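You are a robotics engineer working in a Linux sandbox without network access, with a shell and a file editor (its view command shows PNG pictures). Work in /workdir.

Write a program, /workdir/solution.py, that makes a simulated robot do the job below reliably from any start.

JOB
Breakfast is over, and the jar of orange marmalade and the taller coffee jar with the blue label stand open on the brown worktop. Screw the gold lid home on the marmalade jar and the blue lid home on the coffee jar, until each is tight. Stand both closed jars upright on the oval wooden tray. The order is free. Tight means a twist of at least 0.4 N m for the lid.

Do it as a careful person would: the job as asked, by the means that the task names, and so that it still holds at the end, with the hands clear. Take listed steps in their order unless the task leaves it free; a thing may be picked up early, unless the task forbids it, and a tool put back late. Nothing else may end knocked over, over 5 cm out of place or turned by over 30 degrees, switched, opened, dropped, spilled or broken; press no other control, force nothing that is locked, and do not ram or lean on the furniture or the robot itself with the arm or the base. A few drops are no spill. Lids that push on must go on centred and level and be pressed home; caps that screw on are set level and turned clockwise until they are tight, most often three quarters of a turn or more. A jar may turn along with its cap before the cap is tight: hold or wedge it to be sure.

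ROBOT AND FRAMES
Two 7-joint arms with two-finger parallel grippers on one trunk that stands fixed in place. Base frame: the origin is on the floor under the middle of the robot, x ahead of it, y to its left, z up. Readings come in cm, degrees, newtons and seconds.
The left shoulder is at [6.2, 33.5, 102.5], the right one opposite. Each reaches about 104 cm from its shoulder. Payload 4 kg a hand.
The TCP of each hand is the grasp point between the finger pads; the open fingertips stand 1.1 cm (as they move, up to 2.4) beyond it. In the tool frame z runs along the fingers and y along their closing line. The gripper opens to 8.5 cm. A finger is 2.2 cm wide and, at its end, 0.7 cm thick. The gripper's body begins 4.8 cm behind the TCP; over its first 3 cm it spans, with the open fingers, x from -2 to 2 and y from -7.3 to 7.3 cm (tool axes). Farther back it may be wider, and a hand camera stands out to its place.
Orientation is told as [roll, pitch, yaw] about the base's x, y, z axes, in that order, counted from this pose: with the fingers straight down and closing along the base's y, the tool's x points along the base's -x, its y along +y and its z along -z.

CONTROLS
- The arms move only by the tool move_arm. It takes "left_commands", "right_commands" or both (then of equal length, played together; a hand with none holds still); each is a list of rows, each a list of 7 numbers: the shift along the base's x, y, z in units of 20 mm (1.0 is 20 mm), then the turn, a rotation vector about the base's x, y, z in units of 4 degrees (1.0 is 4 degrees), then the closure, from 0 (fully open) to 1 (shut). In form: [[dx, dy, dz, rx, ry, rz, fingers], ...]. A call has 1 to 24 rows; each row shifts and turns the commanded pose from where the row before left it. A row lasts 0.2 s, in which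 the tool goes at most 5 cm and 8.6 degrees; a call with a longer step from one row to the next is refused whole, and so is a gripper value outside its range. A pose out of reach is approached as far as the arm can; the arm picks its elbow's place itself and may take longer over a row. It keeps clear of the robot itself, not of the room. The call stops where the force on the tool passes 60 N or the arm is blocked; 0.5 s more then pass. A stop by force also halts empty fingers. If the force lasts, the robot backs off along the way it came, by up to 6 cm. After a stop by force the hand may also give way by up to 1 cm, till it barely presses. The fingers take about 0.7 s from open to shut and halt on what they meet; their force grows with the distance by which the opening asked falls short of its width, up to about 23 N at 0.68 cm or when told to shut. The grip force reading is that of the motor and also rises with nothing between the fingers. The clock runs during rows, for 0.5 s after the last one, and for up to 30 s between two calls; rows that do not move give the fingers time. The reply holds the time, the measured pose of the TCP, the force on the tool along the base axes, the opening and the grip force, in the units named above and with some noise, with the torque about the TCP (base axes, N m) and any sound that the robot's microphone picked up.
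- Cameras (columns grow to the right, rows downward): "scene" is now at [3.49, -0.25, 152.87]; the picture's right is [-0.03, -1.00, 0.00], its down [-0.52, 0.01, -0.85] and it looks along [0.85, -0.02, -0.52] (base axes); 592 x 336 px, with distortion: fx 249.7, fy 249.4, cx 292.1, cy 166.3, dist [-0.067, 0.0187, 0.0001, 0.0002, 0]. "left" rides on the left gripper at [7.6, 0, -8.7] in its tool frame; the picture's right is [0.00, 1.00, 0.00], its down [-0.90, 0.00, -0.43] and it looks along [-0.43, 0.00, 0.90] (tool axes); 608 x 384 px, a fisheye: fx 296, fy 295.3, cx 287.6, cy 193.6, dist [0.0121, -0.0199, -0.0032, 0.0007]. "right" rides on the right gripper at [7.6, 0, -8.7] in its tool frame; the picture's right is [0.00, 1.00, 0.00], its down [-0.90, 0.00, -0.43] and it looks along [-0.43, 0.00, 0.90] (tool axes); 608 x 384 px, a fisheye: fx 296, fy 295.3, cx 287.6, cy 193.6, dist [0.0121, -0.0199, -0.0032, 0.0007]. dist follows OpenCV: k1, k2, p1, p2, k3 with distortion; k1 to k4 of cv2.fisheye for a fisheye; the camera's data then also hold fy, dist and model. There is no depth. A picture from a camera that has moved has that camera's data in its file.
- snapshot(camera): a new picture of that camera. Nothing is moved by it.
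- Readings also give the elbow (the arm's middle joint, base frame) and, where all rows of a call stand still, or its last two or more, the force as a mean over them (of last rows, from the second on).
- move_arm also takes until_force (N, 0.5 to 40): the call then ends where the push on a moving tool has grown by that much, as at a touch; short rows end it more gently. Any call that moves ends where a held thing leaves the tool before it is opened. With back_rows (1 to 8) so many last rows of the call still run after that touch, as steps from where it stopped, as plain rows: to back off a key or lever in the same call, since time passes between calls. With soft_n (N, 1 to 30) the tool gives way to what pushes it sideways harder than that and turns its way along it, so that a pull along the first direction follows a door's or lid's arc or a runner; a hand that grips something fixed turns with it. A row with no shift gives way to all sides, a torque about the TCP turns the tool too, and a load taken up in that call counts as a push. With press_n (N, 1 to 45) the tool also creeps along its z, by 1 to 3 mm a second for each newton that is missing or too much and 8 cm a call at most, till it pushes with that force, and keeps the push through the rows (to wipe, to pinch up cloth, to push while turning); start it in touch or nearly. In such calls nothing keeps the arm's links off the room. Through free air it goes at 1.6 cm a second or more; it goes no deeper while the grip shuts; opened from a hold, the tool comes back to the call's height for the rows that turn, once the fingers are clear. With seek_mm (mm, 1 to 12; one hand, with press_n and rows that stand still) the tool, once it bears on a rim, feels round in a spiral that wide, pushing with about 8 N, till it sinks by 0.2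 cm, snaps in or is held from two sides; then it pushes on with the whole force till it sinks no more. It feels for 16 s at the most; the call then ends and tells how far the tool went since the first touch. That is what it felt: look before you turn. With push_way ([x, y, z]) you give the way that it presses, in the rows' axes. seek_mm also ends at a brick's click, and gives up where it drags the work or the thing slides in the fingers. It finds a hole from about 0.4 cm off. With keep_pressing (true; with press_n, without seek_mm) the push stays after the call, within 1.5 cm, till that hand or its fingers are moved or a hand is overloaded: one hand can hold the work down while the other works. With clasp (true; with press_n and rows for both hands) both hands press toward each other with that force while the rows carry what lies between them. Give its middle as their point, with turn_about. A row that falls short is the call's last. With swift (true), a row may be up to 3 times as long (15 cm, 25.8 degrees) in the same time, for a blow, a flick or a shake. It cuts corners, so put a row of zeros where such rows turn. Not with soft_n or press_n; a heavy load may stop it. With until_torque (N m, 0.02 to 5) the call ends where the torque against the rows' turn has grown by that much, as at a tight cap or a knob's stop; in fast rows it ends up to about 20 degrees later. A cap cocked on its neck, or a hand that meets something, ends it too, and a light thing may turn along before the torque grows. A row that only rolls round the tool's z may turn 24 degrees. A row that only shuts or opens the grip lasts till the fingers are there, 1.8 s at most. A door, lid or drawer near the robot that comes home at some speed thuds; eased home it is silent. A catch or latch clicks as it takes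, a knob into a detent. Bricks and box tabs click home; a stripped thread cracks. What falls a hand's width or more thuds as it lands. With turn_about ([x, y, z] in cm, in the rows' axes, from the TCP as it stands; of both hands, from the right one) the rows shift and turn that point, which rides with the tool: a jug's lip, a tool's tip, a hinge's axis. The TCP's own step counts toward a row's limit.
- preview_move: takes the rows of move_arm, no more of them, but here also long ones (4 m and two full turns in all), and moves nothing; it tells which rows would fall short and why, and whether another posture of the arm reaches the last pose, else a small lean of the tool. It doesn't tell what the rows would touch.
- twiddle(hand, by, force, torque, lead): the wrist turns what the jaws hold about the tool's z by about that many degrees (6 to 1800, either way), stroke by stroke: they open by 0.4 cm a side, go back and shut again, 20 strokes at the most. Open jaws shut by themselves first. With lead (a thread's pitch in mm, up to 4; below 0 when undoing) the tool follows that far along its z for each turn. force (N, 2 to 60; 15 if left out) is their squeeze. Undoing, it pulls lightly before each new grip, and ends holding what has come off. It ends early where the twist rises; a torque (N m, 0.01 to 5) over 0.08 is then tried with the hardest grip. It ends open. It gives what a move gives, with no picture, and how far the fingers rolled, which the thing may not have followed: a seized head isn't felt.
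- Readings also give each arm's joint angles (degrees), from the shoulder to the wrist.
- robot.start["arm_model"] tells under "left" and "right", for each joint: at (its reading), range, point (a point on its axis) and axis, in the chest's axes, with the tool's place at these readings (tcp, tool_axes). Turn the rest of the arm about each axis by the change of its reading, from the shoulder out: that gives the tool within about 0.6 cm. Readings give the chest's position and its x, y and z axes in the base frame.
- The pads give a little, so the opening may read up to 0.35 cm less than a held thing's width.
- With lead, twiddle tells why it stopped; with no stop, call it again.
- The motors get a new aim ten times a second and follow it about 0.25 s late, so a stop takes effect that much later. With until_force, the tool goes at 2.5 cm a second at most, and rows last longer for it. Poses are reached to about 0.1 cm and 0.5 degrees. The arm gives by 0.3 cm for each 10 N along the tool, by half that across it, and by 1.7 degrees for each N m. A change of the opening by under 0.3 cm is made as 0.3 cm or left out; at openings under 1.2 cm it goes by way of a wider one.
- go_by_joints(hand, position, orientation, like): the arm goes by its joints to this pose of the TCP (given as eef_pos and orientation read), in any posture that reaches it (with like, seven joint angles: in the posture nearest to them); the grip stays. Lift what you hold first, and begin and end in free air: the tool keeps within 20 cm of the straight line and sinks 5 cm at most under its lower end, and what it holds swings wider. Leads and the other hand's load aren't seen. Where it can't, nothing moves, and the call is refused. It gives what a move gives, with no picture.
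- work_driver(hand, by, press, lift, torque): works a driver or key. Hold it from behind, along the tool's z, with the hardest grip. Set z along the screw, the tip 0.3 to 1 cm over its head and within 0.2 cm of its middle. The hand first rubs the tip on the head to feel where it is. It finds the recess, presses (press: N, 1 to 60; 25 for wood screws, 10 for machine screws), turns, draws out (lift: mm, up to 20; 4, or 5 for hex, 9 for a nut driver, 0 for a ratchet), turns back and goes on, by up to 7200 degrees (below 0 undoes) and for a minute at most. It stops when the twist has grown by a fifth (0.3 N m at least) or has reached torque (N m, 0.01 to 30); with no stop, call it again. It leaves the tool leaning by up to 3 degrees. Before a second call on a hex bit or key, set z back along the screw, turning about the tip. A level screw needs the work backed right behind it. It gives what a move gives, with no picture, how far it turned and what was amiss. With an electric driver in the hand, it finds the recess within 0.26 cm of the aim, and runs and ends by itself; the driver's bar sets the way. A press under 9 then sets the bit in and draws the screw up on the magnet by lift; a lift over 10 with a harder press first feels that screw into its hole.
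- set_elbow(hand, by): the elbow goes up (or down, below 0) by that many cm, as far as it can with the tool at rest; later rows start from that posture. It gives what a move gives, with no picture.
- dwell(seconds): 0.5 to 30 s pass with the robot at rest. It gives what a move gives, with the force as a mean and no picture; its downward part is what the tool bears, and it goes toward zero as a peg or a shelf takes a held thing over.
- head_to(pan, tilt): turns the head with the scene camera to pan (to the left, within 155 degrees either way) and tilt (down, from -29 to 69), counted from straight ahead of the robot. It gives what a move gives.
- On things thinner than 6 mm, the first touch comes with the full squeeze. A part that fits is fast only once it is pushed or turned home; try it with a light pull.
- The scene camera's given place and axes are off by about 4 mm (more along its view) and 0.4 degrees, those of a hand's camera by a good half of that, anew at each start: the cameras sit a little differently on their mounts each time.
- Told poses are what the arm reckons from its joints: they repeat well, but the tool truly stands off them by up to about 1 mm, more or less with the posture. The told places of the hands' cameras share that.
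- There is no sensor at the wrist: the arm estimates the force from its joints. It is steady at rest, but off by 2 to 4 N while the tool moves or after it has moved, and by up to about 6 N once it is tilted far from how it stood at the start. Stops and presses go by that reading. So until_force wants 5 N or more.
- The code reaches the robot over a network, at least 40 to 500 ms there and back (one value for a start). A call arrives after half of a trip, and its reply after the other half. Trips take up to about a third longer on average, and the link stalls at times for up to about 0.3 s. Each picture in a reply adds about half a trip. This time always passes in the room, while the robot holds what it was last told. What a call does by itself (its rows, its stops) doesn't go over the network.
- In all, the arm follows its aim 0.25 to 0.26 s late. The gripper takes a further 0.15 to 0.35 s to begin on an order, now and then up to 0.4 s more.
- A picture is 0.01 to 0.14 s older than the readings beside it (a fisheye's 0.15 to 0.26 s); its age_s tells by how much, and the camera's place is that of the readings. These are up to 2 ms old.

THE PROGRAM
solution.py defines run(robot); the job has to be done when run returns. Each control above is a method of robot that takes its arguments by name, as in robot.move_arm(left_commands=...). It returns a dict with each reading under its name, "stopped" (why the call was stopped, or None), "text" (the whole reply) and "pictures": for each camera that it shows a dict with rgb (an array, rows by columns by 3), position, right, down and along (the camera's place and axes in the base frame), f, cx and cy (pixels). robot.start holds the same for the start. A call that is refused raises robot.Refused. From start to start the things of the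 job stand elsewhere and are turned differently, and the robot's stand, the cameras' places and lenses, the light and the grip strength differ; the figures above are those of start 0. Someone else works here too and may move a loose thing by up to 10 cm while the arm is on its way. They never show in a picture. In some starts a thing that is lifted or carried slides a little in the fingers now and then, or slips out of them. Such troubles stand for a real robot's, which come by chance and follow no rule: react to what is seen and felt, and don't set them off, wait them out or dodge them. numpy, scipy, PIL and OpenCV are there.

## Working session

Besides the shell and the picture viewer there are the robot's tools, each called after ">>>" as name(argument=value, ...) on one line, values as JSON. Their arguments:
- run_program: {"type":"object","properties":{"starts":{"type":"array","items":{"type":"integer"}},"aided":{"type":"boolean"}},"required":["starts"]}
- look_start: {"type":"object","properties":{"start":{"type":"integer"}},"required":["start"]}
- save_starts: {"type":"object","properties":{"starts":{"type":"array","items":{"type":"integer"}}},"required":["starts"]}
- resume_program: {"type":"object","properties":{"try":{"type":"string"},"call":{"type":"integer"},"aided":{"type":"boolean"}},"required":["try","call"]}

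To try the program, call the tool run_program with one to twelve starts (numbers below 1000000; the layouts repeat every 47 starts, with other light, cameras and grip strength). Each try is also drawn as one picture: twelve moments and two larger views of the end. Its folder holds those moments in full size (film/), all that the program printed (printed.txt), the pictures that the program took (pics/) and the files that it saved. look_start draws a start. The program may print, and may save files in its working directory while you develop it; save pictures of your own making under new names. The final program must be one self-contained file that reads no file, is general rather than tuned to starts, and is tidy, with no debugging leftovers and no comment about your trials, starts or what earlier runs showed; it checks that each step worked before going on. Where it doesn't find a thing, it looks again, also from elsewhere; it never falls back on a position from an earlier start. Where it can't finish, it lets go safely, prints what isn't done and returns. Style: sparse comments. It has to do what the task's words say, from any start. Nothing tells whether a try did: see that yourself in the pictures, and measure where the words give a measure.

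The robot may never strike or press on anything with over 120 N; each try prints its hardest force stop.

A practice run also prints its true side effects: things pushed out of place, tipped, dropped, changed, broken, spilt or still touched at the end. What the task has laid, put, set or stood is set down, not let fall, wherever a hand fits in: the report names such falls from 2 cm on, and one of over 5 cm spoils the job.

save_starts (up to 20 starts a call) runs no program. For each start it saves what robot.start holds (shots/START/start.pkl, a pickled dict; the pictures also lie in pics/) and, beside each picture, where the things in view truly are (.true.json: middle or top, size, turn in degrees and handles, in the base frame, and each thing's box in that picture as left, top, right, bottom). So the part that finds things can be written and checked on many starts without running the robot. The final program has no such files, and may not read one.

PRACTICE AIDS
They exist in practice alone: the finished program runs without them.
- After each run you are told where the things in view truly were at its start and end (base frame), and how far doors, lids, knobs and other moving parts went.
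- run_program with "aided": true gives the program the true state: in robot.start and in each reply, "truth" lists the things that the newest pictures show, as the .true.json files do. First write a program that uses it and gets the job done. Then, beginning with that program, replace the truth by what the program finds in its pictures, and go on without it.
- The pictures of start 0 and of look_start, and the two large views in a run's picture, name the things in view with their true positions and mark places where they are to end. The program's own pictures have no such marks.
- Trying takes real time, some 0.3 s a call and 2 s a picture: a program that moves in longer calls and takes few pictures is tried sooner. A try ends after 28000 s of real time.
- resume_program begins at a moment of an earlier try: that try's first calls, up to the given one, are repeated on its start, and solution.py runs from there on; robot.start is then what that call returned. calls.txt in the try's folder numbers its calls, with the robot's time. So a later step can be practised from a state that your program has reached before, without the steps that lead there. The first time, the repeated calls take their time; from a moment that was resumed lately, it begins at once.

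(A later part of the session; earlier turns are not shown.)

```bash
cd /workdir; ls; ls runs | tail -20; ls runs/027*; wc -l src/*.py dev/*.py
```

```text
dev
pics
runs
shots
solution.py
src
start0
025_start20
025_start4
025_start7
025_start9
026_start18
026_start21
026_start22
026_start23
026_start24
026_start25
026_start26
026_start27
026_start29
026_start31
026_start33
026_start34
027_start48
027_start50
027_start55
027_start75
runs/027_start48:
calls.txt
film
film.png
log.txt
pics
printed.txt
shots.pkl
solution.py

runs/027_start50:
calls.txt
film
film.png
log.txt
pics
printed.txt
shots.pkl
solution.py

runs/027_start55:
calls.txt
film
film.png
log.txt
pics
printed.txt
shots.pkl
solution.py

runs/027_start75:
calls.txt
film
film.png
log.txt
pics
printed.txt
shots.pkl
solution.py
   168 src/p1_world.py
   273 src/p2_see.py
   292 src/p3_plan.py
   376 src/p4_act.py
    89 dev/base.py
    31 dev/cam.py
    34 dev/col.py
    38 dev/col2.py
    24 dev/data.py
    19 dev/e1.py
    27 dev/e2.py
    14 dev/e3.py
    16 dev/e4.py
    13 dev/e5.py
    38 dev/e6.py
    17 dev/e7.py
     8 dev/e8.py
    11 dev/e9.py
    11 dev/ev.py
    38 dev/ik_emul.py
    38 dev/log.py
    20 dev/log2.py
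     9 dev/mont.py
    10 dev/mont2.py
    12 dev/moved.py
   150 dev/p2_v1.py
   333 dev/p4_aided.py
    35 dev/plan_test.py
    38 dev/prof.py
    36 dev/prof2.py
    12 dev/summ.py
    17 dev/t_capture.py
    30 dev/truth_eyes.py
    25 dev/v1.py
    17 dev/v2.py
    53 dev/v3.py
    16 dev/v3b.py
    36 dev/v4.py
    24 dev/v5.py
    23 dev/v6.py
    21 dev/v7.py
    30 dev/v8.py
    40 dev/vis.py
  2562 total
```

```bash
cd /workdir; cat src/p1_world.py src/p2_see.py
```

```text
"""Screw the lids on the marmalade and coffee jars and stand both on the tray.

The left hand takes a jar from the side, brings it within the right hand's
reach and holds it there; the right hand screws the lid on from above.

Lengths are in cm and angles in degrees. A place on the worktop is a complex
number x + iy. A pose is [x, y, z, heading, lean]: the fingers lean from
straight down towards the heading, with the hand camera on that side.
"""
import contextlib
import itertools

import cv2
import numpy as np
from scipy.optimize import least_squares
from scipy.spatial.transform import Rotation

TOP = 84.8                 # height of the worktop
SAFE = 107.5               # TCP height at which a hand passes over the jars
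SHOULDER = {'left': 6.2 + 33.5j, 'right': 6.2 - 33.5j}
SHOULDER_Z = 102.5
ARM = 72.8                 # shoulder to wrist, elbow slightly bent
HAND = 30.95               # wrist to TCP
LIFT_REACH = 90.0          # farther out an arm can only slide a jar
CAMERA_OUT = 7.5           # hand camera's distance from the tool axis
HOLD_Z, HOLD_LEAN = 6.0, 89.0
LOW_LIFT, HIGH_LIFT = 1.2, 2.0   # carrying height over the worktop, and over what is crossed


class Trouble(Exception):
    """A step did not go as planned."""


def unit(degrees):
    return np.exp(1j * np.radians(degrees))


def place_of(pose):
    return pose[..., 0] + 1j * pose[..., 1]


def pose_at(place, z, heading, lean):
    parts = np.broadcast_arrays(np.real(place), np.imag(place), z, heading, lean)
    return np.stack(parts, -1).astype(float)


def bearing(hand, place):
    return np.degrees(np.angle(place - SHOULDER[hand]))


def grid(xs, ys):
    return np.add.outer(xs, 1j * np.asarray(ys))


def tool_axes(pose):
    turn = Rotation.from_euler('ZY', [pose[3], -pose[4]], degrees=True)
    return turn.as_matrix() * [1, -1, -1]


def backed(pose, distance):
    """The pose drawn back along the fingers."""
    lean = np.radians(pose[..., 4])
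    place = place_of(pose) - distance * np.sin(lean) * unit(pose[..., 3])
    return pose_at(place, pose[..., 2] + distance * np.cos(lean), pose[..., 3], pose[..., 4])


class Round:
    """An upright cylinder on the worktop."""

    def __init__(self, name, radius, height, at=None):
        self.name, self.radius, self.height, self.at = name, radius, height, at
        self.floor = 0.0

    @property
    def top(self):
        return self.floor + self.height

    def gap(self, place):
        return abs(place - self.at) - self.radius


class Lid(Round):
    leans = (0.0, 12.0, 24.0, 36.0)
    look_back, stand_off = 6.0, 2.0

    def __init__(self, name, radius, height, grip, travel):
        super().__init__(name, radius, height)
        self.width, self.grip, self.ring = 2 * radius, grip, height
        self.travel = travel       # how far it sinks from the jar's rim until tight

    def grip_z(self, lean):
        lean = np.radians(lean)
        return self.grip - 1.9 * (1 - np.cos(lean)) + 1.1 * np.sin(lean)


class Jar(Round):
    look_back, stand_off = 11.0, 6.0

    def __init__(self, name, radius, height, ring, width, grip, lean, lid):
        super().__init__(name, radius, height)
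        self.ring = ring           # height of the circle that shows best from above
        self.width, self.grip, self.leans, self.lid = width, grip, (lean,), lid
        self.closed = self.tight = False

    @property
    def top(self):
        return self.floor + self.height + 0.4 * self.closed

    def grip_z(self, lean):
        return self.grip


class Tray:
    name = 'tray'
    half, corner = 16.8 + 12.2j, 10.7
    top, inside = 1.7, 0.6

    def __init__(self):
        self.at, self.way = None, 0.0

    def floor_at(self, place):
        return self.inside * (self.gap(place) < 0)

    def gap(self, place):
        local = (place - self.at) / unit(self.way)
        u = abs(local.real) - self.half.real + self.corner
        v = abs(local.imag) - self.half.imag + self.corner
        outer = np.hypot(np.maximum(u, 0), np.maximum(v, 0))
        return outer + np.minimum(np.maximum(u, v), 0) - self.corner


class Worktop:
    """What stands where."""
    depth = 41.5

    def __init__(self):
        gold = Lid('gold lid', 3.05, 1.4, 2.25, 1.05)
        blue = Lid('blue lid', 3.27, 2.6, 2.6, 2.2)
        self.jars = [Jar('marmalade jar', 3.6, 10.3, 9.0, 7.12, 5.7, 72.0, gold),
                     Jar('coffee jar', 4.0, 16.3, 13.5, 7.45, 6.4, 77.0, blue)]
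        self.tray = Tray()
        self.salt = Round('salt shaker', 2.1, 8.8)
        self.front = self.side = None
        self.cramped = False       # things may be carried over the lids

    @property
    def open_jars(self):
        return [jar for jar in self.jars if not jar.closed]

    @property
    def things(self):
        return [self.tray, *self.jars, *(jar.lid for jar in self.open_jars)]

    def others(self, thing):
        return [other for other in (*self.things, self.salt) if other is not thing and other.at is not None]

    def margin(self, place):
        """Distance from the nearest edge."""
        x = np.real(place) - self.front
        return np.minimum(np.minimum(x, self.depth - x), np.imag(place) - self.side)

    def free(self, thing, place):
        """Whether the thing could stand there, on the worktop or on the tray."""
        gaps = [other.gap(place) for other in self.others(thing)]
        return min(max(gaps[0], -gaps[0] - 2), *gaps[1:]) > thing.radius + 0.2

    def served(self, jar):
        return jar.closed and self.tray.gap(jar.at) < -jar.radius - 1.0


# ---------------------------------------------------------------- seeing

CAMERAS = ('scene', 'left', 'right')
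# Range of hue and least saturation in the plane of log(red / green) and log(green / blue).
TINTS = {'brown': (-20, 36, 0.03), 'wood': (42, 100, 0.07), 'gold': (58, 150, 0.08),
         'orange': (27, 64, 0.26), 'blue': (185, 290, 0.06)}


class View:
    """A picture, as maps of oriented edges and of tints, with its camera."""

    def __init__(self, picture):
        self.camera = picture
        self.at, self.z = place_of(np.array(picture['position'])), picture['position'][2]
        self.rgb = cv2.GaussianBlur(picture['rgb'].astype(np.float32), (0, 0), 0.85)
        light = np.log(self.rgb + 15)
        light += 1.8 * (light - light.mean(-1, keepdims=True))      # colour counts more than shade
        slope = (cv2.Sobel(light, -1, 1, 0) + 1j * cv2.Sobel(light, -1, 0, 1)) / 8
        power = (abs(slope) ** 2).sum(-1)
        edges = 2 * (slope ** 2).sum(-1) / (power + cv2.GaussianBlur(power, (0, 0), 2) + 0.003)
        self.edges = np.dstack([edges.real, edges.imag]).astype(np.float32)
        red, green, blue = np.moveaxis(np.log(self.rgb + 150), -1, 0)
        self.chroma = red - green + 1j * (green - blue)
        self.open = np.ones(power.shape, np.float32)
        if picture['model'] == 'fisheye':
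            rows, columns = np.indices(power.shape)
            u, v = abs(columns - picture['cx']) / picture['f'], (rows - picture['cy']) / picture['fy']
            fingers = v > np.interp(u, [0.3, 0.32, 0.43, 0.57], [0.57, 0.13, 0.13, 0.33])
            self.open[fingers | (np.hypot(u, v) > 1.05)] = 0

    def project(self, place, z):
        """The pixels of points, as column + i row."""
        camera, k, offset = self.camera, self.camera['dist'], place - self.at
        x, y, depth = (offset.real * a + offset.imag * b + (z - self.z) * c
                       for a, b, c in (camera['right'], camera['down'], camera['along']))
        side = np.hypot(x, y) + 1e-9
        angle = np.minimum(np.arctan2(side, depth), 1.3)
        if camera['model'] == 'fisheye':
            size = angle * np.polyval([*k[::-1], 1], angle ** 2)
        else:
            size = np.tan(angle) * np.polyval([k[4], k[1], k[0], 1], np.tan(angle) ** 2)
        return camera['cx'] + 1j * camera['cy'] + (camera['f'] * x + 1j * camera['fy'] * y) * size / side

    def edge(self, place, z, way, rise=0.0):
        """1 where an edge runs through a point the given way, -1 where one crosses it, 0 where there is none."""
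        pixels = self.project(place, z)
        along = self.project(place + 0.05 * way, z + 0.05 * rise) - pixels
        return -(sample(self.edges, pixels).view(np.complex64)[..., 0] * np.exp(-2j * np.angle(along))).real

    def tint(self, name):
        low, high, least = TINTS[name]
        turned = self.chroma / unit((low + high) / 2)
        inside = (high - low) / 2 - abs(np.degrees(np.angle(turned)))
        return (np.clip(0.5 + inside / 8, 0, 1) * np.clip(2 * abs(turned) / least - 1.5, 0, 1)).astype(np.float32)

    def range(self, solids):
        """How far each pixel sees before it meets the fingers or one of the solids."""
        far = 500 * self.open
        for solid in solids:
            rings = self.project(solid.at + solid.radius * unit(np.arange(0, 360, 20)), TOP + np.c_[0, solid.top].T).ravel()
            hull = cv2.convexHull(np.c_[rings.real, rings.imag].round().astype(np.int32))
            cover = cv2.fillConvexPoly(np.full_like(far, 500), hull, float(solid.gap(self.at)))
            far = np.minimum(far, cover)
        return far


def sample(layer, pixels):
    return cv2.remap(layer, pixels.real.astype(np.float32), pixels.imag.astype(np.float32), cv2.INTER_LINEAR)


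def arc(radius, height, span=180, count=16):
    """Edge marks round a circle: place, height and the edge's direction in both."""
    way = unit(span * (2 * np.arange(count) + 1 - count) / count)
    return [(radius * w, height, 1j * w, 0) for w in way]


def sides(*profile):
    return [(radius * unit(side), height, 0, 1) for radius, height in profile for side in (-80, 80)]


def band(radius, *heights):
    return [mark for height in heights for mark in arc(radius, height, 65, 5)]


class Look:
    """What a thing shows to a camera on its x side: edges, and spots with and without a tint."""

    def __init__(self, enough, edges, tint, weight, within, without=()):
        self.enough, self.edges, self.tint = enough, np.array(edges).T, tint
        self.spots = np.array([mark[:2] for mark in (*within, *without)]).T
        self.signs = weight * np.array([1 / len(within) for _ in within] + [-1 / len(without) for _ in without])


def lid_look(radius, height, tint):
    edges = arc(radius - 0.1, height - 0.1, count=24) + arc(radius, 0.1, 60, 6)
    face = arc(0.8 * radius, height, count=10) + arc(0.35 * radius, height, count=3)
    return Look(0.72, edges, tint, 1.0, face, arc(radius + 1.2, 0, 90, 6) + arc(-radius - 1.2, height, 90, 6))


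def tray_look():
    out = unit(np.arange(5, 360, 10))
    middle = Tray.half - Tray.corner * (1 + 1j)
    rim = middle.real * np.sign(out.real) + 1j * middle.imag * np.sign(out.imag) + Tray.corner * out
    rim, out = np.append(rim, grid([-4, 0, 4], [-Tray.half.imag, Tray.half.imag])), np.append(out, [-1j, 1j] * 3)
    return Look(0.8, [(p, 1.6, 1j * w, 0) for p, w in zip(rim, out)], 'wood', 1.0,
                [(p, 1) for p in np.append(rim - 2 * out, rim[::3] / 2)], [(p, 1) for p in rim + 2 * out])


def corner_look():
    steps = np.arange(1.5, 40, 2)
    line, inward = np.append(steps, 1j * steps), np.repeat([1j, 1], len(steps))
    return Look(0.7, [(p, 0, 1j * w, 0) for p, w in zip(line, inward)], 'brown', 1.0,
                [(p, 0) for p in np.append(line + inward, line + 3 * inward)],
                [(p, 0) for p in np.append(line - inward, line - 3 * inward)])


MARMALADE = sides(*((3.6, h) for h in np.arange(0.7, 7.5, 0.9))) + arc(3.55, 0.4, 70, 11) + arc(3.6, 6.15, 50, 7)
COFFEE = (sides((4, 0.8), (4.05, 1.8), (4.05, 2.8), (4, 3.8), (3.85, 5), (3.7, 7.2), (3.8, 8.3), (3.9, 9.4),
                (3.9, 10.4), (3.8, 11.5)) + arc(3.95, 0.7, 70, 11) + arc(3.75, 8.3, 60, 6))
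LOOKS = {
    'worktop corner': corner_look(),
    'tray': tray_look(),
    'gold lid': lid_look(3.05, 1.4, 'gold'),
    'blue lid': lid_look(3.27, 2.6, 'blue'),
    'marmalade jar': Look(0.36, MARMALADE + arc(2.65, 10.25, count=11) + arc(-2.6, 8, 80, 8),
                          'orange', 0.2, band(3.5, 0.9) + band(3.3, 6.8, 7.7)),
    'closed marmalade jar': Look(0.4, MARMALADE + arc(2.8, 10.5) + arc(3.0, 9.3, 60, 7),
                                 'gold', 0.2, arc(1.8, 10.6, count=6), band(3.5, 0.9, 7)),
    'coffee jar': Look(0.3, COFFEE + arc(2.95, 16.2, count=10) + arc(-2.6, 13.2, 80, 3) + sides((3, 14.5), (3, 15.6)),
                       'blue', 0.1, band(3.8, 2.5, 4.5, 7), band(3.8, 9.5, 11.5)),
    'closed coffee jar': Look(0.5, COFFEE + arc(3.1, 16.45) + arc(3.25, 13.85, 60, 6) + sides((3.25, 14.4), (3.25, 15.7)),
                              'blue', 0.3, arc(1.8, 16.5, count=6) + band(3.25, 15.2)),
    'salt shaker': Look(0.6, sides((1.8, 1), (1.8, 2), (1.7, 3), (1.6, 4)) + arc(1.7, 0.4, 70, 5) + arc(1.4, 4.7, 50, 2),
                        'brown', 0.5, sides((3.2, 1), (3.2, 4)) + arc(3.2, 0, 60, 2), band(1.2, 1.5, 3.5)),
}


def match(views, look, solids, places, ways=None, floor=0.0):
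    """How well the views show a look at each of the places, leaving out what the solids hide."""
    total = seen = 0.0
    for view in views:
        turn = (np.exp(1j * np.angle(view.at - places)) if ways is None else unit(ways))[..., None]
        far, base = view.range(solids), TOP + np.reshape(floor, (-1, 1))

        place, z = places[:, None] + turn * look.edges[0], base + look.edges[1].real
        visible = sample(far, view.project(place, z)) > abs(place - view.at)
        total += (view.edge(place, z, turn * look.edges[2], look.edges[3].real) * visible).mean(1)
        seen += visible.mean(1)

        place = places[:, None] + turn * look.spots[0]
        pixels = view.project(place, base + look.spots[1].real)
        total += (sample(view.tint(look.tint), pixels) * (sample(far, pixels) > abs(place - view.at))) @ look.signs
    return total / (seen + 0.5)


def square(half, step):
    steps = np.arange(-half, half + step / 2, step)
    return grid(steps, steps).ravel()


def summit(score, places, step):
    """The highest score near the places, which lie a step apart, and where it is."""
    peaks = places[spread(places, -score(places), 5, 2.5 * step)]
    for half in (step, step / 3):
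        around = peaks[:, None] + square(half, half / 4)
        scores = score(around.ravel()).reshape(around.shape)
        peaks = around[np.arange(len(peaks)), scores.argmax(1)]
    return scores.max(), peaks[scores.max(1).argmax()]


class Eyes:
    def __init__(self, body, top):
        self.body, self.top = body, top
        self.alarms = []

    def take(self, *cameras):
        return [View(self.body.call('snapshot', camera=name)['pictures'][name]) for name in cameras]

    def find_edges(self, views):
        look = LOOKS['worktop corner']
        score, corner = summit(lambda places: match(views, look, [], places, 0), 58 - 33j + square(20, 1), 1)
        if score > look.enough:
            self.top.front, self.top.side = corner.real, corner.imag
        return score > look.enough

    def find_tray(self, views, places, slack):
        tray, look, ways = self.top.tray, LOOKS['tray'], np.arange(0, 180, 15)
        jars = [jar for jar in self.top.jars if jar.at is not None]
        for step in (0.6, 0.2, 0.1):
            places, ways = (both.ravel() for both in np.meshgrid(places, ways))
            scores = match(views, look, jars, places, ways)
            place, way = places[scores.argmax()], ways[scores.argmax()]
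            places, ways = place + square(3 * step, step), way + 5 * step * np.arange(-4, 5)
        found = scores.max() > look.enough
        if found and (tray.at is None or abs(place - tray.at) + 10 * abs(unit(way - tray.way).imag) > slack):
            tray.at, tray.way = place, way
        return found

    def evidence(self, views, thing, others, places):
        """Positive at the places where the views show the thing well enough and it has room to stand."""
        tray, solids = self.top.tray, [other for other in others if isinstance(other, Round)]
        look = LOOKS[f'closed {thing.name}' if isinstance(thing, Jar) and thing.closed else thing.name]
        room = np.min([abs(tray.gap(places) + 0.3), *(solid.gap(places) for solid in solids)], 0)
        score = match(views, look, solids, places, floor=tray.floor_at(places))
        return score * (room > thing.radius - 1.5) - look.enough

    def find(self, views, thing, others, places, slack):
        """Look for a thing at the places; its known place gives way only to one more than slack off."""
        def score(at):
            familiar = thing.at is not None and abs(at - thing.at) < 1.5
            return self.evidence(views, thing, others, at) + 0.07 * familiar

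        best, place = summit(score, places, 0.7)
        if best > 0 and (thing.at is None or abs(place - thing.at) > slack):
            thing.at, thing.floor = place, self.top.tray.floor_at(place)
        return best > 0

    def survey(self, views):
        """Find everything on the worktop; tells whether that worked."""
        top = self.top
        if top.front is None and not self.find_edges(views):
            return False
        corner = top.front + 1j * top.side
        if not self.find_tray(views, corner + grid(np.arange(8, 36, 2), np.arange(10, 76, 2)).ravel(), 1.5):
            return False
        places = corner + grid(np.arange(1, top.depth, 0.7), np.arange(1, 72, 0.7)).ravel()
        lids, found = [jar.lid for jar in top.open_jars], []
        for thing in 2 * (lids + top.jars):
            found = [other for other in found if other is not thing]
            if self.find(views, thing, found, places, 1.3):
                found.append(thing)
        beyond = places + 25j
        self.find(views, top.salt, found, beyond[top.tray.gap(beyond) > 2], 1.3)
        return len(found) == len(lids + top.jars)

    def watch(self, held=None):
        """Look through all cameras for a thing that has left its place; returns the views by camera."""
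        views = self.take(*CAMERAS)
        for thing in self.top.things:
            was = dict(vars(thing))
            if thing is self.top.tray:
                self.find_tray(views, thing.at + square(12, 2), 2.5)
            elif thing is not held:
                self.find(views, thing, self.top.others(thing), thing.at + square(11.2, 0.7), 2.5)
            if vars(thing) != was and all(abs(thing.at - place) > 2 for place in self.alarms):
                self.alarms.append(thing.at)
                raise Trouble(f'the {thing.name} has moved')
            vars(thing).update(was)
        return dict(zip(CAMERAS, views))

    def aim(self, views, thing):
        """A thing's place from a hand's views on the way to it; the last one must show it by itself."""
        others = self.top.others(thing)
        best, place = summit(lambda at: self.evidence(views, thing, others, at), thing.at + square(2.4, 0.4), 0.4)
        if min(best, self.evidence(views[-1:], thing, others, place + square(0.4, 0.1)).max()) < 0:
            raise Trouble(f'the {thing.name} is not to be seen where it was')
        return place

    def centre(self, thing):
        """The middle of the circles that a lid or a jar's neck shows to the right camera above it."""
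        view, = self.take('right')
        radii, way = np.meshgrid(np.arange(2.1, 3.4, 0.05), unit(np.arange(0, 360, 5)), indexing='ij')

        def score(places):
            edges = view.edge(places[:, None] + (radii * way).ravel(), TOP + thing.floor + thing.ring, 1j * way.ravel())
            return (np.maximum(edges.reshape(-1, *way.shape).mean(2), 0) ** 4).sum(1)

        best, place = summit(score, thing.at + square(1.8, 0.15), 0.15)
        if best < 1.5:
            raise Trouble(f'the {thing.name} is not to be seen from above')
        return place
```

```bash
cd /workdir; cat src/p3_plan.py src/p4_act.py
```

```text
# ---------------------------------------------------------------- planning

def hand_outline():
    """Points on the open hand and the wrist, in the tool frame."""
    sections = [(1.1, 5.1, 1.3), (1.3, 5.8, -1.5), (1.5, 6.5, -3), (2, 7.4, -5), (2, 7.4, -7.8),
                (2, 4.5, -4.8), (2, 1.5, -4.8)]
    points = [(a * x, b * y, z) for x, y, z in sections for a in (-1, 1) for b in (-1, 1)]
    for z in (-8.3, -11, -14, -18, -22, -26, -31):
        points += [(p.real, p.imag, z) for p in 5.3 * unit(np.arange(0, 360, 30))]
    points += [(9.8, y, z) for y in (-2.5, 0, 2.5) for z in (-8.3, -12)]
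    points += [(8.5, y, -16) for y in (-4.5, 0, 4.5)]
    return np.array(points, np.float32)


OUTLINE = hand_outline()


def clearance(poses, things):
    """Least gap between the hand and the things; a gap overhead counts double."""
    x, y, z = OUTLINE.T
    lean = np.radians(poses[..., 4:])
    ahead = x * np.cos(lean) + z * np.sin(lean)
    height = poses[..., 2:3] - TOP + x * np.sin(lean) - z * np.cos(lean)
    place = place_of(poses)[..., None] + (ahead + 1j * y) * unit(poses[..., 3:4])
    return np.min([np.maximum(t.gap(place), 2 * (height - t.top)).min(-1) for t in things], 0)


def stretch(hand, poses):
    """Distance from the shoulder to the wrist."""
    wrist = backed(poses, HAND)
    return np.hypot(abs(place_of(wrist) - SHOULDER[hand]), wrist[..., 2] - SHOULDER_Z)


def reachable(hand, poses):
    distance = stretch(hand, poses)
    return (distance > 26) & (distance < np.where(poses[..., 4] > 60, ARM - 2, ARM))


def within_reach(hand, pose, arm=ARM):
    """The pose, drawn in towards the shoulder as far as the arm needs."""
    wrist = backed(pose, HAND)
    out = place_of(wrist) - SHOULDER[hand]
    most = np.sqrt(arm ** 2 - (wrist[..., 2] - SHOULDER_Z) ** 2)
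    place = place_of(pose) - out * np.maximum(1 - most / abs(out), 0)
    return pose_at(place, pose[..., 2], pose[..., 3], pose[..., 4])


def overhead(hand, pose):
    high = pose_at(place_of(pose), np.maximum(pose[..., 2], SAFE), pose[..., 3], pose[..., 4])
    return within_reach(hand, high, ARM - 0.5)


def way_in(hand, thing, grip):
    """The poses on the way to a grip: overhead, then where the camera looks at the thing."""
    look = within_reach(hand, backed(grip, thing.look_back))
    return overhead(hand, look), look


def grip_pose(hand, thing, place, swing, lean, floor=0.0):
    return pose_at(place, TOP + floor + thing.grip_z(lean), bearing(hand, place) + swing, lean)


def hold_pose(pose):
    """The level grip in which the left hand steadies a jar, its camera out of the way."""
    return pose_at(place_of(pose), TOP + HOLD_Z, pose[..., 3], HOLD_LEAN)


def hold_space(pose):
    """The room that the left arm takes in that grip."""
    parts = [(4.5, 7.6, 8.5), (11, 6, 17), (17, 7.5, 17), (24, 8.5, 17), (31, 9, 20), (38, 9, 60)]
    return [Round('left arm', radius, height, place_of(pose) - back * unit(pose[3]))
            for back, radius, height in parts]


def grip_costs(hand, thing, grips, things):
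    """How awkward each grip is to come to; infinite where the hand doesn't fit or reach."""
    high, look = way_in(hand, thing, grips)
    path = np.concatenate([np.linspace(grips, look, 4), np.linspace(look, high, 4)[1:]])
    gap = clearance(path, things).min(0)
    swing = grips[..., 3] - bearing(hand, place_of(grips))
    cost = 3 * np.maximum(3.5 - gap, 0) + abs(swing) / np.where(grips[..., 4] > 0, 8, 60)
    cost += np.maximum(stretch(hand, grips) - ARM + 3, 0)
    fits = (gap > 0.9) & reachable(hand, grips) & (stretch(hand, look) > 26)
    return np.where(fits, cost, np.inf)


def swings(hand, lean):
    """Headings to try, from the bearing; leaning to the left would put the right elbow into the door frame."""
    if lean == 0:
        return np.arange(-150, 151, 15)
    return np.arange(-32, 33 if hand == 'left' else 9, 8)


def best_grips(hand, thing, lean, things, count=1):
    grips = grip_pose(hand, thing, thing.at, swings(hand, lean), lean, thing.floor)
    costs = grip_costs(hand, thing, grips, things)
    return [(costs[i], grips[i]) for i in np.argsort(costs)[:count] if costs[i] < np.inf]


@contextlib.contextmanager
def supposing(thing, **state):
    was = dict(vars(thing))
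    vars(thing).update(state)
    yield
    vars(thing).update(was)


def spread(places, costs, count, apart):
    """Indices of the cheapest places that lie some way apart."""
    chosen = []
    for i in np.argsort(costs):
        if costs[i] == np.inf or len(chosen) == count:
            break
        if all(abs(places[i] - places[k]) >= apart for k in chosen):
            chosen.append(i)
    return chosen


def route(top, hand, thing, start, end):
    """Cost and poses of the best low way on which to carry a thing from one grip to another."""
    a, b, others = place_of(start), place_of(end), top.others(thing)
    steps = np.arange(-14, 15, 3.5)
    bends = grid(steps, steps).ravel()
    near_a, near_b = a + bends, b + bends
    first = np.concatenate([near_a, np.repeat(near_a, len(bends))[::7], near_b])
    second = np.concatenate([near_a, np.tile(near_b, len(bends))[::7], near_b])
    corners = np.stack(np.broadcast_arrays(a, first, second, b), 1)
    lengths = np.cumsum(abs(np.diff(corners, prepend=a)), 1)
    share = np.linspace(0, 1, int(abs(b - a) / 1.5) + 10)
    places = np.array([np.interp(share * s[-1], s, c) for s, c in zip(lengths, corners)])

    lift = np.full(places.shape, LOW_LIFT)
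    gap = np.full(len(places), np.inf)
    for other in others:
        beside = other.gap(places) - thing.radius
        if other is top.tray or (top.cramped and isinstance(other, Lid)):
            lift = np.maximum(lift, other.top + HIGH_LIFT - 0.8 * np.maximum(beside - 1, 0))
        else:
            gap = np.minimum(gap, beside.min(1) + 0.3 * isinstance(other, Lid))
    swing = np.interp(share, [0, 1], [p[3] - bearing(hand, place_of(p)) for p in (start, end)])
    poses = grip_pose(hand, thing, places, swing, start[4], lift)
    reach, margin = abs(places - SHOULDER[hand]), top.margin(places)
    fits = (gap > 0.9) & (margin.min(1) > min(top.margin(a), top.margin(b), 5) - 0.3)
    fits &= reachable(hand, poses).all(1) & ((reach < LIFT_REACH + 1) | (lift == LOW_LIFT)).all(1)
    fits &= reach.max(1) < max(reach[0, 0], LIFT_REACH) + 0.1
    cost = 0.15 * lengths[:, -1] + 2 * lift.mean(1) + np.maximum(8 - margin, 0).mean(1)
    order = np.argsort(cost + 3 * np.maximum(3.5 - gap, 0))
    order = order[fits[order]]
    order = np.append(order[:30], order[30::6])
    if not len(order):
        return np.inf, None
    gap = np.minimum(gap[order], clearance(poses[order], others).min(1))
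    cost = np.where(gap > 0.9, cost[order] + 3 * np.maximum(3.5 - gap, 0), np.inf)
    return cost.min(), [start, *poses[order[cost.argmin()]], end]


def plan_carry(top, hand, thing, ends):
    """The best route to one of the ends, each a cost and a grip; None if there is none."""
    best = np.inf, None
    for end_cost, end in ends:
        for cost, start in best_grips(hand, thing, end[4], top.others(thing), 3):
            if cost + end_cost + 2.4 < best[0]:
                way_cost, poses = route(top, hand, thing, start, end)
                if cost + end_cost + way_cost < best[0]:
                    best = cost + end_cost + way_cost, poses
    return best[1]


def free_grips(top, hand, thing, places, costs, lean, floor=0.0):
    """Grips with which the thing could be set down at the places, and their costs."""
    others = top.others(thing)
    gap = np.min([t.gap(places) for t in others if not (floor and t is top.tray)], 0) - thing.radius
    free = (gap > 0.8) & (abs(places - SHOULDER[hand]) < LIFT_REACH)
    free &= top.margin(places) > thing.radius + 1.4
    costs = (costs + 1.5 * np.maximum(2.5 - gap, 0))[free]
    grips = grip_pose(hand, thing, places[free, None], swings(hand, lean), lean, floor)
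    if not free.any():
        return np.zeros(0), grips.reshape(-1, 5)
    return (costs[:, None] + grip_costs(hand, thing, grips, others)).ravel(), grips.reshape(-1, 5)


def lid_grip(top, jar, hold):
    """Cost and grip to pick the lid from above while the left hand holds its jar."""
    held = Round(jar.name, jar.radius, jar.height, place_of(hold))
    things = [t for t in top.others(jar.lid) if t is not jar] + [held] + hold_space(hold)
    return (best_grips('right', jar.lid, 0.0, things) or [(np.inf, None)])[0]


def work_spots(top, jar):
    """Where the left hand can hold the jar for the right one to put the lid on."""
    if not best_grips('right', jar.lid, 0.0, [t for t in top.others(jar.lid) if t is not jar]):
        return []
    out = jar.radius + 1.5 + np.array([0, 1, 2, 3.5, 5, 7, 9, 12])
    places = np.append(grid(top.front + out, top.side + np.append(out, np.arange(20, 34, 2.5))), jar.at)
    over = pose_at(places, TOP + jar.height + jar.lid.grip + 0.9, 0, 0)
    turning = pose_at(places[:, None], TOP + jar.height + 1, np.arange(0, 360, 20), 0)
    fits = reachable('right', over) & (clearance(turning, top.others(jar)).min(1) > 1)
    places, over = places[fits], over[fits]
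    costs = np.maximum(9 - top.margin(places), 0) + np.maximum(stretch('right', over) - ARM + 2, 0)
    costs, grips = free_grips(top, 'left', jar, places, costs - 20 * (places == jar.at), jar.leans[0])
    costs[clearance(hold_pose(grips), top.others(jar)) < 0.9] = np.inf
    for i in np.flatnonzero(costs < np.inf):
        if jar.lid.gap(place_of(grips[i])) < jar.radius + 2.5:
            costs[i] = np.inf
    spots = []
    for i in np.argsort(costs)[:150]:
        if costs[i] == np.inf or len(spots) == 5:
            break
        if all(abs(place_of(grips[i] - grip)) > 1.9 for _, grip in spots):
            cost = costs[i] + lid_grip(top, jar, grips[i])[0]
            if cost < np.inf:
                spots.append((cost, grips[i]))
    return sorted(spots, key=lambda spot: spot[0])


def plan_closing(top, jar):
    """How many needs are met (a spot, a grip, ways to and from the spot), and the route if all are."""
    spots, grips = work_spots(top, jar), best_grips('left', jar, jar.leans[0], top.others(jar))
    if not (spots and grips):
        return bool(spots) + bool(grips), None
    there = abs(place_of(spots[0][1]) - jar.at) < 0.01
    poses = [spots[0][1]] if there else plan_carry(top, 'left', jar, spots)
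    if poses:
        with supposing(jar, at=place_of(poses[-1]), closed=True):
            if plan_serving(top, jar):
                return 3, poses
    return 2, None


def plan_room(top):
    """A thing to move first so that a jar can be closed: hand, thing and route."""
    before = {jar: plan_closing(top, jar)[0] for jar in top.open_jars}
    places = grid(top.front + np.arange(5.5, 36, 2), top.side + np.arange(5.5, 38, 2)).ravel()
    for jar in sorted(before, key=before.get, reverse=True):
        rest = [t for t in top.things if t not in (top.tray, jar, jar.lid)]
        own = [jar, jar.lid] if work_spots(top, jar) else [jar.lid, jar]
        for thing, hand in itertools.product(own + rest, ('left', 'right')):
            if isinstance(thing, Lid) and hand == 'left':
                continue
            leans = [l for l in thing.leans if best_grips(hand, thing, l, top.others(thing))]
            if not leans:
                continue
            if isinstance(thing, Lid):
                reach = abs(places - SHOULDER['right'])
                costs = np.maximum(reach - 68, 0) + 0.7 * np.maximum(top.side + 26 - places.imag, 0)
                costs[reach > 70.5] = np.inf
            else:
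                costs = 0.7 * np.maximum(abs(places - SHOULDER['left']) - 88, 0)
                costs += sum(np.maximum(10 - j.lid.gap(places), 0) for j in top.open_jars)
            costs += 0.1 * abs(places - thing.at) + np.maximum(7.5 - top.margin(places), 0)
            near = np.argsort(costs)[:120]
            costs, grips = free_grips(top, hand, thing, places[near], costs[near], leans[0])
            for i in spread(place_of(grips), costs, 6, 3.5):
                with supposing(thing, at=place_of(grips[i])):
                    better = plan_closing(top, jar)[0] > before[jar]
                poses = better and plan_carry(top, hand, thing, [(0, grips[i])])
                if poses:
                    return hand, thing, poses
    return None


def plan_serving(top, jar):
    """The route to the tray; the first jar goes to its far end."""
    tray = top.tray
    far = unit(tray.way) * np.sign((unit(tray.way) / unit(30)).real)
    first = not any(top.served(other) for other in top.jars)
    steps = np.arange(-12, 12.1, 1.5)
    places = (tray.at + grid(steps, steps)).ravel()
    places = places[tray.gap(places) < -jar.radius - 3]
    costs = 0.6 * abs(places - tray.at - (6.5 if first else -6) * far)
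    costs += np.maximum(tray.gap(places) + jar.radius + 5, 0)
    costs, grips = free_grips(top, 'left', jar, places, costs, jar.leans[0], tray.inside)
    return plan_carry(top, 'left', jar, [(costs[i], grips[i]) for i in spread(place_of(grips), costs, 5, 2.5)])


def plan_step(top):
    """What to do next: the hand, the thing, its route and whether a lid then goes on."""
    for top.cramped in (False, True):
        for jar in top.jars:
            poses = jar.closed and not top.served(jar) and plan_serving(top, jar)
            if poses:
                return 'left', jar, poses, False
        for jar in top.open_jars:
            poses = plan_closing(top, jar)[1]
            if poses:
                return 'left', jar, poses, True
        move = plan_room(top)
        if move:
            return *move, False
    raise Trouble('there is no room to go on')


# ---------------------------------------------------------------- acting

class Body:
    """The robot and its latest readings."""

    def __init__(self, robot):
        self.robot, self.state, self.model = robot, robot.start, robot.start['arm_model']

    def call(self, control, **arguments):
        try:
            reply = getattr(self.robot, control)(**arguments)
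        except self.robot.Refused as refusal:
            raise Trouble(f'{control} was refused: {refusal}') from None
        if 'left_eef_pos' in reply:
            self.state = reply
        return reply


class Arm:
    def __init__(self, body, name):
        self.body, self.name = body, name
        self.mirror = 1 if name == 'right' else -1
        self.closure = 0.0
        self.goal = None           # the pose last asked for
        self.elbow_limit = SHOULDER[name].imag - 1.0 if name == 'right' else None

    def read(self, key):
        return np.array(self.body.state[f'{self.name}_{key}'])

    @property
    def axes(self):
        return Rotation.from_euler('xyz', self.read('orientation'), degrees=True).as_matrix() * [-1, 1, -1]

    @property
    def pose(self):
        position, (_, y, z) = self.read('eef_pos'), self.axes.T
        expected = bearing(self.name, place_of(position)) + self.mirror * self.read('joint angles')[6]
< truncated lines 332-339 >
...l
        if start is not None:
            last, axes = start, tool_axes(start)
        for pose in poses:
            change = pose - last
            count = max(np.linalg.norm(change[:3]) / step, np.linalg.norm(change[3:]) / turn, 1)
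            for point in np.linspace(last, pose, int(np.ceil(count)) + 1)[1:]:
                spin = Rotation.from_matrix(tool_axes(point) @ axes.T).as_rotvec(degrees=True)
                rows.append([*(point - last)[:3] / 2, *spin / 4, self.closure])
                last, axes = point, tool_axes(point)
        return rows

    def elbow_path(self, rows):
        """The elbow's y after each row, the joints moving as little as they can."""
        model, angles, path = self.body.model[self.name], self.read('joint angles'), []
        for motion in np.repeat(np.array(rows)[:, :6] * np.repeat([2, np.radians(4)], 3) / 3, 3, 0):
            turn, shift, points, axes = np.eye(3), np.zeros(3), [], []
            for point, axis, change in zip(model['point'], model['axis'], angles - model['at']):
                points.append(turn @ point + shift)
                axes.append(turn @ axis)
                spin = Rotation.from_rotvec(axes[-1] * change, degrees=True).as_matrix()
                turn, shift = spin @ turn, spin @ (shift - points[-1]) + points[-1]
            jacobian = np.hstack([np.cross(axes, turn @ model['tcp'] + shift - points), axes]).T
            angles = angles + np.degrees(np.linalg.lstsq(jacobian, motion, rcond=None)[0])
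            path.append(points[3][1])
        return np.array(path[2::3])

    def safe_rows(self, rows):
        """How many of the rows can run before the right elbow nears the door frame."""
        if self.elbow_limit is None:
            return len(rows)
        path = self.elbow_path(rows)
        return int(np.cumprod(path > min(self.elbow_limit, self.read('elbow')[1] - 0.3)).sum())

    def play(self, rows, goal=None, **options):
        """Run rows; returns why they were stopped, if they were."""
        self.goal = None
        while rows:
            count = self.safe_rows(rows[:24])
            if not count:
                self.body.call('set_elbow', hand=self.name, by=10)
                count = self.safe_rows(rows[:24])
            if not count:
                raise Trouble(f'the {self.name} elbow has no room')
            commands = {f'{self.name}_commands': np.array(rows[:count], float).tolist()}
            stopped = self.body.call('move_arm', **commands, **options)['stopped']
            if stopped:
                return stopped
            rows = rows[count:]
        self.goal = goal
        return None

    def still(self, count=1):
        return [[0, 0, 0, 0, 0, 0, self.closure]] * count

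    def arrive(self, rows, goal, within=1.0, **options):
        stopped = self.play(rows + self.still(), goal, **options)
        if stopped or np.linalg.norm((self.pose - goal)[:3]) > within:
            raise Trouble(f'the {self.name} hand did not arrive ({stopped or "it fell short"})')

    def move(self, *poses, step=4.0, turn=7.0, **options):
        self.arrive(self.rows(poses, step, turn), poses[-1], **options)

    def lower(self, z, force=7.0, step=0.3):
        """Go straight down to z or until the hand bears on something."""
        pose = self.pose
        pose[2] = z
        return self.play(self.rows([pose], step), pose, until_force=force)

    def grip(self, closure):
        self.closure = closure
        self.play(self.still(), self.goal)
        return self.read('grip_width')

    def holds(self, thing):
        return self.closure > 0 and abs(self.read('grip_width') - thing.width) < 0.45

    def turn(self, by, **options):
        return self.play(self.rows([self.pose + [0, 0, 0, by, 0]], 1.0, 10.0), **options)

    def fold(self, pose):
        """Go by the joints to a pose, with the elbow up and a little inward."""
        base = self.mirror * bearing(self.name, place_of(pose)) + TUCK
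        like = [base, 20, TUCK, 130, 0, -45, 0] if pose[4] > 60 else [base, 5, TUCK, 80, 0, 60, 0]
        self.goal = None
        orientation = Rotation.from_matrix(tool_axes(pose) * [-1, 1, -1]).as_euler('xyz', degrees=True)
        reply = self.body.call('go_by_joints', hand=self.name, position=pose[:3].tolist(),
                               orientation=orientation.tolist(), like=[float(q) for q in like])
        if reply['stopped']:
            raise Trouble(f'the {self.name} arm did not arrive ({reply["stopped"]})')

    def withdraw(self, distance):
        """Draw the fingers back and rise."""
        back = backed(self.pose, distance)
        self.move(within_reach(self.name, back), step=2.5, within=3.0)
        self.move(overhead(self.name, back), within=3.0)


TUCK = 22.0
MOST_TROUBLES = 10
LEFT_REST = np.array([65.0, 23.0, 110.0, -20.0, 76.0])
RIGHT_REST = np.array([57.0, -22.0, 124.0, 16.0, 36.0])
RIGHT_LEVEL = np.array([63.0, -22.0, 110.0, 12.0, 77.0])


class Job:
    def __init__(self, robot):
        self.body = Body(robot)
        self.left, self.right = Arm(self.body, 'left'), Arm(self.body, 'right')
        self.top = Worktop()
        self.eyes = Eyes(self.body, self.top)

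    def rest(self, arm):
        """Let go safely and take the arm out of the way."""
        pose = LEFT_REST if arm is self.left else RIGHT_REST
        if arm.closure and arm.read('grip_width') > 2 and arm.pose[2] > TOP + 7.5:
            arm.lower(TOP + 2)
        if arm.closure or arm.read('grip_width') < 8.3:
            arm.grip(0.0)
        if arm.pose[2] < SAFE - 1:
            arm.withdraw(11.0 if arm.pose[4] > 60 else 5.0)
        if arm is self.right and arm.pose[4] > 60:
            arm.move(RIGHT_LEVEL)
            arm.fold(pose)
        elif abs(arm.pose - pose).max() > 2:
            arm.move(pose)
            if abs(arm.read('joint angles')[2] - TUCK) > 15:
                arm.fold(pose)

    def survey(self, thorough):
        """Find everything, from more places if the views from the rest poses aren't enough."""
        views = self.eyes.take(*CAMERAS)
        if not thorough and self.eyes.survey(views):
            return
        for left, right in (((-5, -15, 0, -9, -2), (10, 2, -9, -4, 6)), ((6, -2, 0, -27, 0), (6, 12, -4, -30, 0))):
            for arm, rest, change in ((self.left, LEFT_REST, left), (self.right, RIGHT_REST, right)):
                arm.move(rest + change)
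                views += self.eyes.take(arm.name)
                arm.move(rest)
            if self.eyes.survey(views):
                return
        raise Trouble('not everything was found')

    def approach(self, arm, thing, grip, exact=False):
        """Bring the open hand round a thing, looking again on the way."""
        views = []
        for pose in way_in(arm.name, thing, grip):
            arm.move(pose)
            views.append(self.eyes.watch()[arm.name])
        seen = self.eyes.aim(views, thing)
        if abs(seen - place_of(grip)) > 1.3:
            thing.at = seen
            raise Trouble(f'the {thing.name} is not where it was')
        if not exact:
            thing.at, grip = seen, pose_at(seen, *grip[2:])
        arm.move(backed(grip, thing.stand_off), step=2.0)
        arm.move(grip, step=1.0, until_force=12)

    def seize(self, arm, thing):
        width = arm.grip(1.0)
        if not arm.holds(thing):
            raise Trouble(f'the fingers closed to {width:.1f} cm, not on the {thing.name}')

    def carry(self, arm, thing, poses):
        """Take a thing along a route and set it down; the open hand stays round it."""
        self.approach(arm, thing, poses[0])
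        self.seize(arm, thing)
        way = [pose_at(thing.at, *poses[1][2:]), *poses[2:-1]]
        try:
            rows = arm.rows(way[:1], 0.6) + arm.still() + arm.rows(way[1:], 1.6, 4.0, start=way[0])
            arm.arrive(rows, way[-1], within=1.5)
            thing.at = place_of(arm.pose)
            self.eyes.watch(held=thing)
        finally:
            self.set_down(arm, thing, way)

    def set_down(self, arm, thing, way):
        """Stand a thing on the last free spot of the way that it has come."""
        if arm.holds(thing):
            here = np.argmin([abs(place_of(pose - arm.pose)) for pose in way])
            free = max(i for i in range(here + 1) if not i or self.top.free(thing, place_of(way[i])))
            if free < here:
                arm.move(*(pose_at(place_of(p), max(p[2], arm.pose[2]), *p[3:]) for p in way[free:here][::-1]), step=1.6)
            arm.lower(TOP + self.top.tray.floor_at(place_of(arm.pose)) + thing.grip_z(way[0][4]) - 0.5)
        thing.at = place_of(arm.pose)
        thing.floor = self.top.tray.floor_at(thing.at)
        arm.grip(0.0)
        arm.play(arm.still(5))

    def pinpoint(self, thing):
        """Look straight down twice; turning the hand in between cancels the camera's own offset."""
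        out, seen = bearing('right', thing.at), []
        headings = sorted((out - 60, out + 60), key=lambda h: abs(h - self.right.pose[3]))
        for heading in headings:
            self.right.move(overhead('right', pose_at(thing.at - CAMERA_OUT * unit(heading), SAFE, heading, 0)))
            seen.append(self.eyes.centre(thing))
        offset = (seen[0] - seen[1]) / (unit(headings[0]) - unit(headings[1]))
        if abs(offset) > 1.1:
            raise Trouble(f'two looks at the {thing.name} disagree')
        thing.at = seen[0] - offset * unit(headings[0])

    def hold(self, jar, poses):
        """Bring a jar to the spot where it is closed, and steady it there with the left hand."""
        if len(poses) > 1:
            self.carry(self.left, jar, poses)
        else:
            self.approach(self.left, jar, poses[0])
        level = hold_pose(self.left.pose)
        self.left.move(level, step=1.0, turn=3.0)
        self.seize(self.left, jar)
        self.pinpoint(jar)
        if abs(jar.at - place_of(level)) > 1.0:
            raise Trouble(f'the {jar.name} is not well between the fingers')

    def close(self, jar, poses):
        right, lid = self.right, jar.lid
        grip = lid_grip(self.top, jar, poses[-1])[1]
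        self.hold(jar, poses)
        self.pinpoint(lid)
        if abs(lid.at - place_of(grip)) > 1.3:
            raise Trouble(f'the {lid.name} is not where it was')
        grip = pose_at(lid.at, *grip[2:])
        self.approach(right, lid, grip, exact=True)
        self.seize(right, lid)
        high, look = way_in('right', lid, grip)
        on_rim = pose_at(jar.at, TOP + jar.height + lid.grip, bearing('right', jar.at) + 150, 0)
        above = on_rim + [0, 0, 0.9, 0, 0]
        try:
            right.move(backed(grip, lid.stand_off), look, high, overhead('right', above), above, step=2.5)
            self.screw_on(lid, on_rim)
        except Trouble:
            if right.holds(lid):
                right.move(overhead('right', right.pose), high, look, backed(grip, lid.stand_off), step=2.5)
                right.lower(grip[2] - 0.5)
            raise
        jar.closed = True
        jar.tight = any(self.tighten() for _ in range(3))

    def screw_on(self, lid, on_rim):
        """Seat the lid and turn it in; where the thread doesn't draw it down, undo it and begin again."""
        right = self.right
        for _ in range(2):
            self.seat(lid, on_rim)
            right.turn(-220, press_n=6, until_torque=0.5)
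            if not right.holds(lid) or right.pose[2] < on_rim[2] - lid.travel + 0.35:
                return
            right.turn(on_rim[3] + 15 - right.pose[3])
            right.move(pose_at(place_of(right.pose), on_rim[2] + 0.9, *on_rim[3:]), step=0.4, until_force=12)
        raise Trouble(f'the thread did not take the {lid.name}')

    def seat(self, lid, on_rim):
        """Touch down at the likeliest spots in turn until the lid sinks over the neck."""
        right, steps = self.right, np.arange(-0.48, 0.5, 0.03)
        spots = place_of(on_rim) + grid(steps, steps).ravel()
        chance = np.exp(-abs(spots - place_of(on_rim)) / 0.08)
        for _ in range(30):
            spot = spots[((abs(spots[:, None] - spots) < 0.09) @ chance).argmax()]
            right.move(pose_at(spot, on_rim[2] + 0.3, *on_rim[3:]), step=0.4)
            right.lower(on_rim[2] - 0.55, force=5.0, step=0.12)
            if right.pose[2] < on_rim[2] - 0.35:
                right.lower(on_rim[2] - lid.travel, force=6.0)
                return
            chance[abs(spots - place_of(right.pose)) < 0.09] *= 0.1
            right.move(pose_at(spot, on_rim[2] + 0.3, *on_rim[3:]))
        raise Trouble(f'the {lid.name} did not find the neck')

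    def twist(self):
        """The twist between lid and jar, as both arms feel it."""
        return (self.right.read('torque')[2] - self.left.read('torque')[2]) / 2

    def tighten(self):
        """Turn the lid to its stop, then on in small steps; tells whether the twist showed it tight."""
        right = self.right
        self.body.call('twiddle', hand='right', by=540, force=20, torque=0.7, lead=3)
        right.goal = None
        right.grip(0.0)
        if right.read('joint angles')[6] < -100:
            right.turn(80)
        right.grip(1.0)
        slack, twist = self.twist(), 0.0
        for _ in range(10):
            right.play([[0, 0, 0, 0, 0, -0.6, 1]] + right.still(2))
            twist = max(twist, self.twist() - slack)
            if twist > 0.7:
                break
        right.grip(0.0)
        return twist > 0.55

    def next_step(self):
        hand, thing, poses, closing = plan_step(self.top)
        arm = getattr(self, hand)
        if closing:
            return self.close(thing, poses)
        if arm is self.right and isinstance(thing, Jar):
            arm.fold(RIGHT_LEVEL)
        return self.carry(arm, thing, poses)

    def work(self):
        troubles, thorough = 0, True
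        for _ in range(30):
            try:
                if self.top.front is None:
                    self.left.fold(LEFT_REST)
                    self.right.fold(RIGHT_REST)
                    self.body.call('head_to', pan=-3, tilt=40)
                self.rest(self.right)
                self.rest(self.left)
                if troubles >= MOST_TROUBLES:
                    return
                self.survey(thorough)
                self.right.elbow_limit = self.top.side - 2.7
                if all(self.top.served(jar) for jar in self.top.jars):
                    return
                self.next_step()
                thorough = False
            except Trouble as trouble:
                print(f'Setback: {trouble}.')
                troubles, thorough = troubles + 1, True

    def report(self):
        for jar in self.top.jars:
            lid = 'is tight' if jar.tight else 'is NOT tight' if jar.closed else 'is NOT on'
            place = 'stands on the tray' if self.top.served(jar) else 'is NOT on the tray'
            print(f'The {jar.lid.name} {lid}; the {jar.name} {place}.')


def run(robot):
    job = Job(robot)
    job.work()
    job.report()
```

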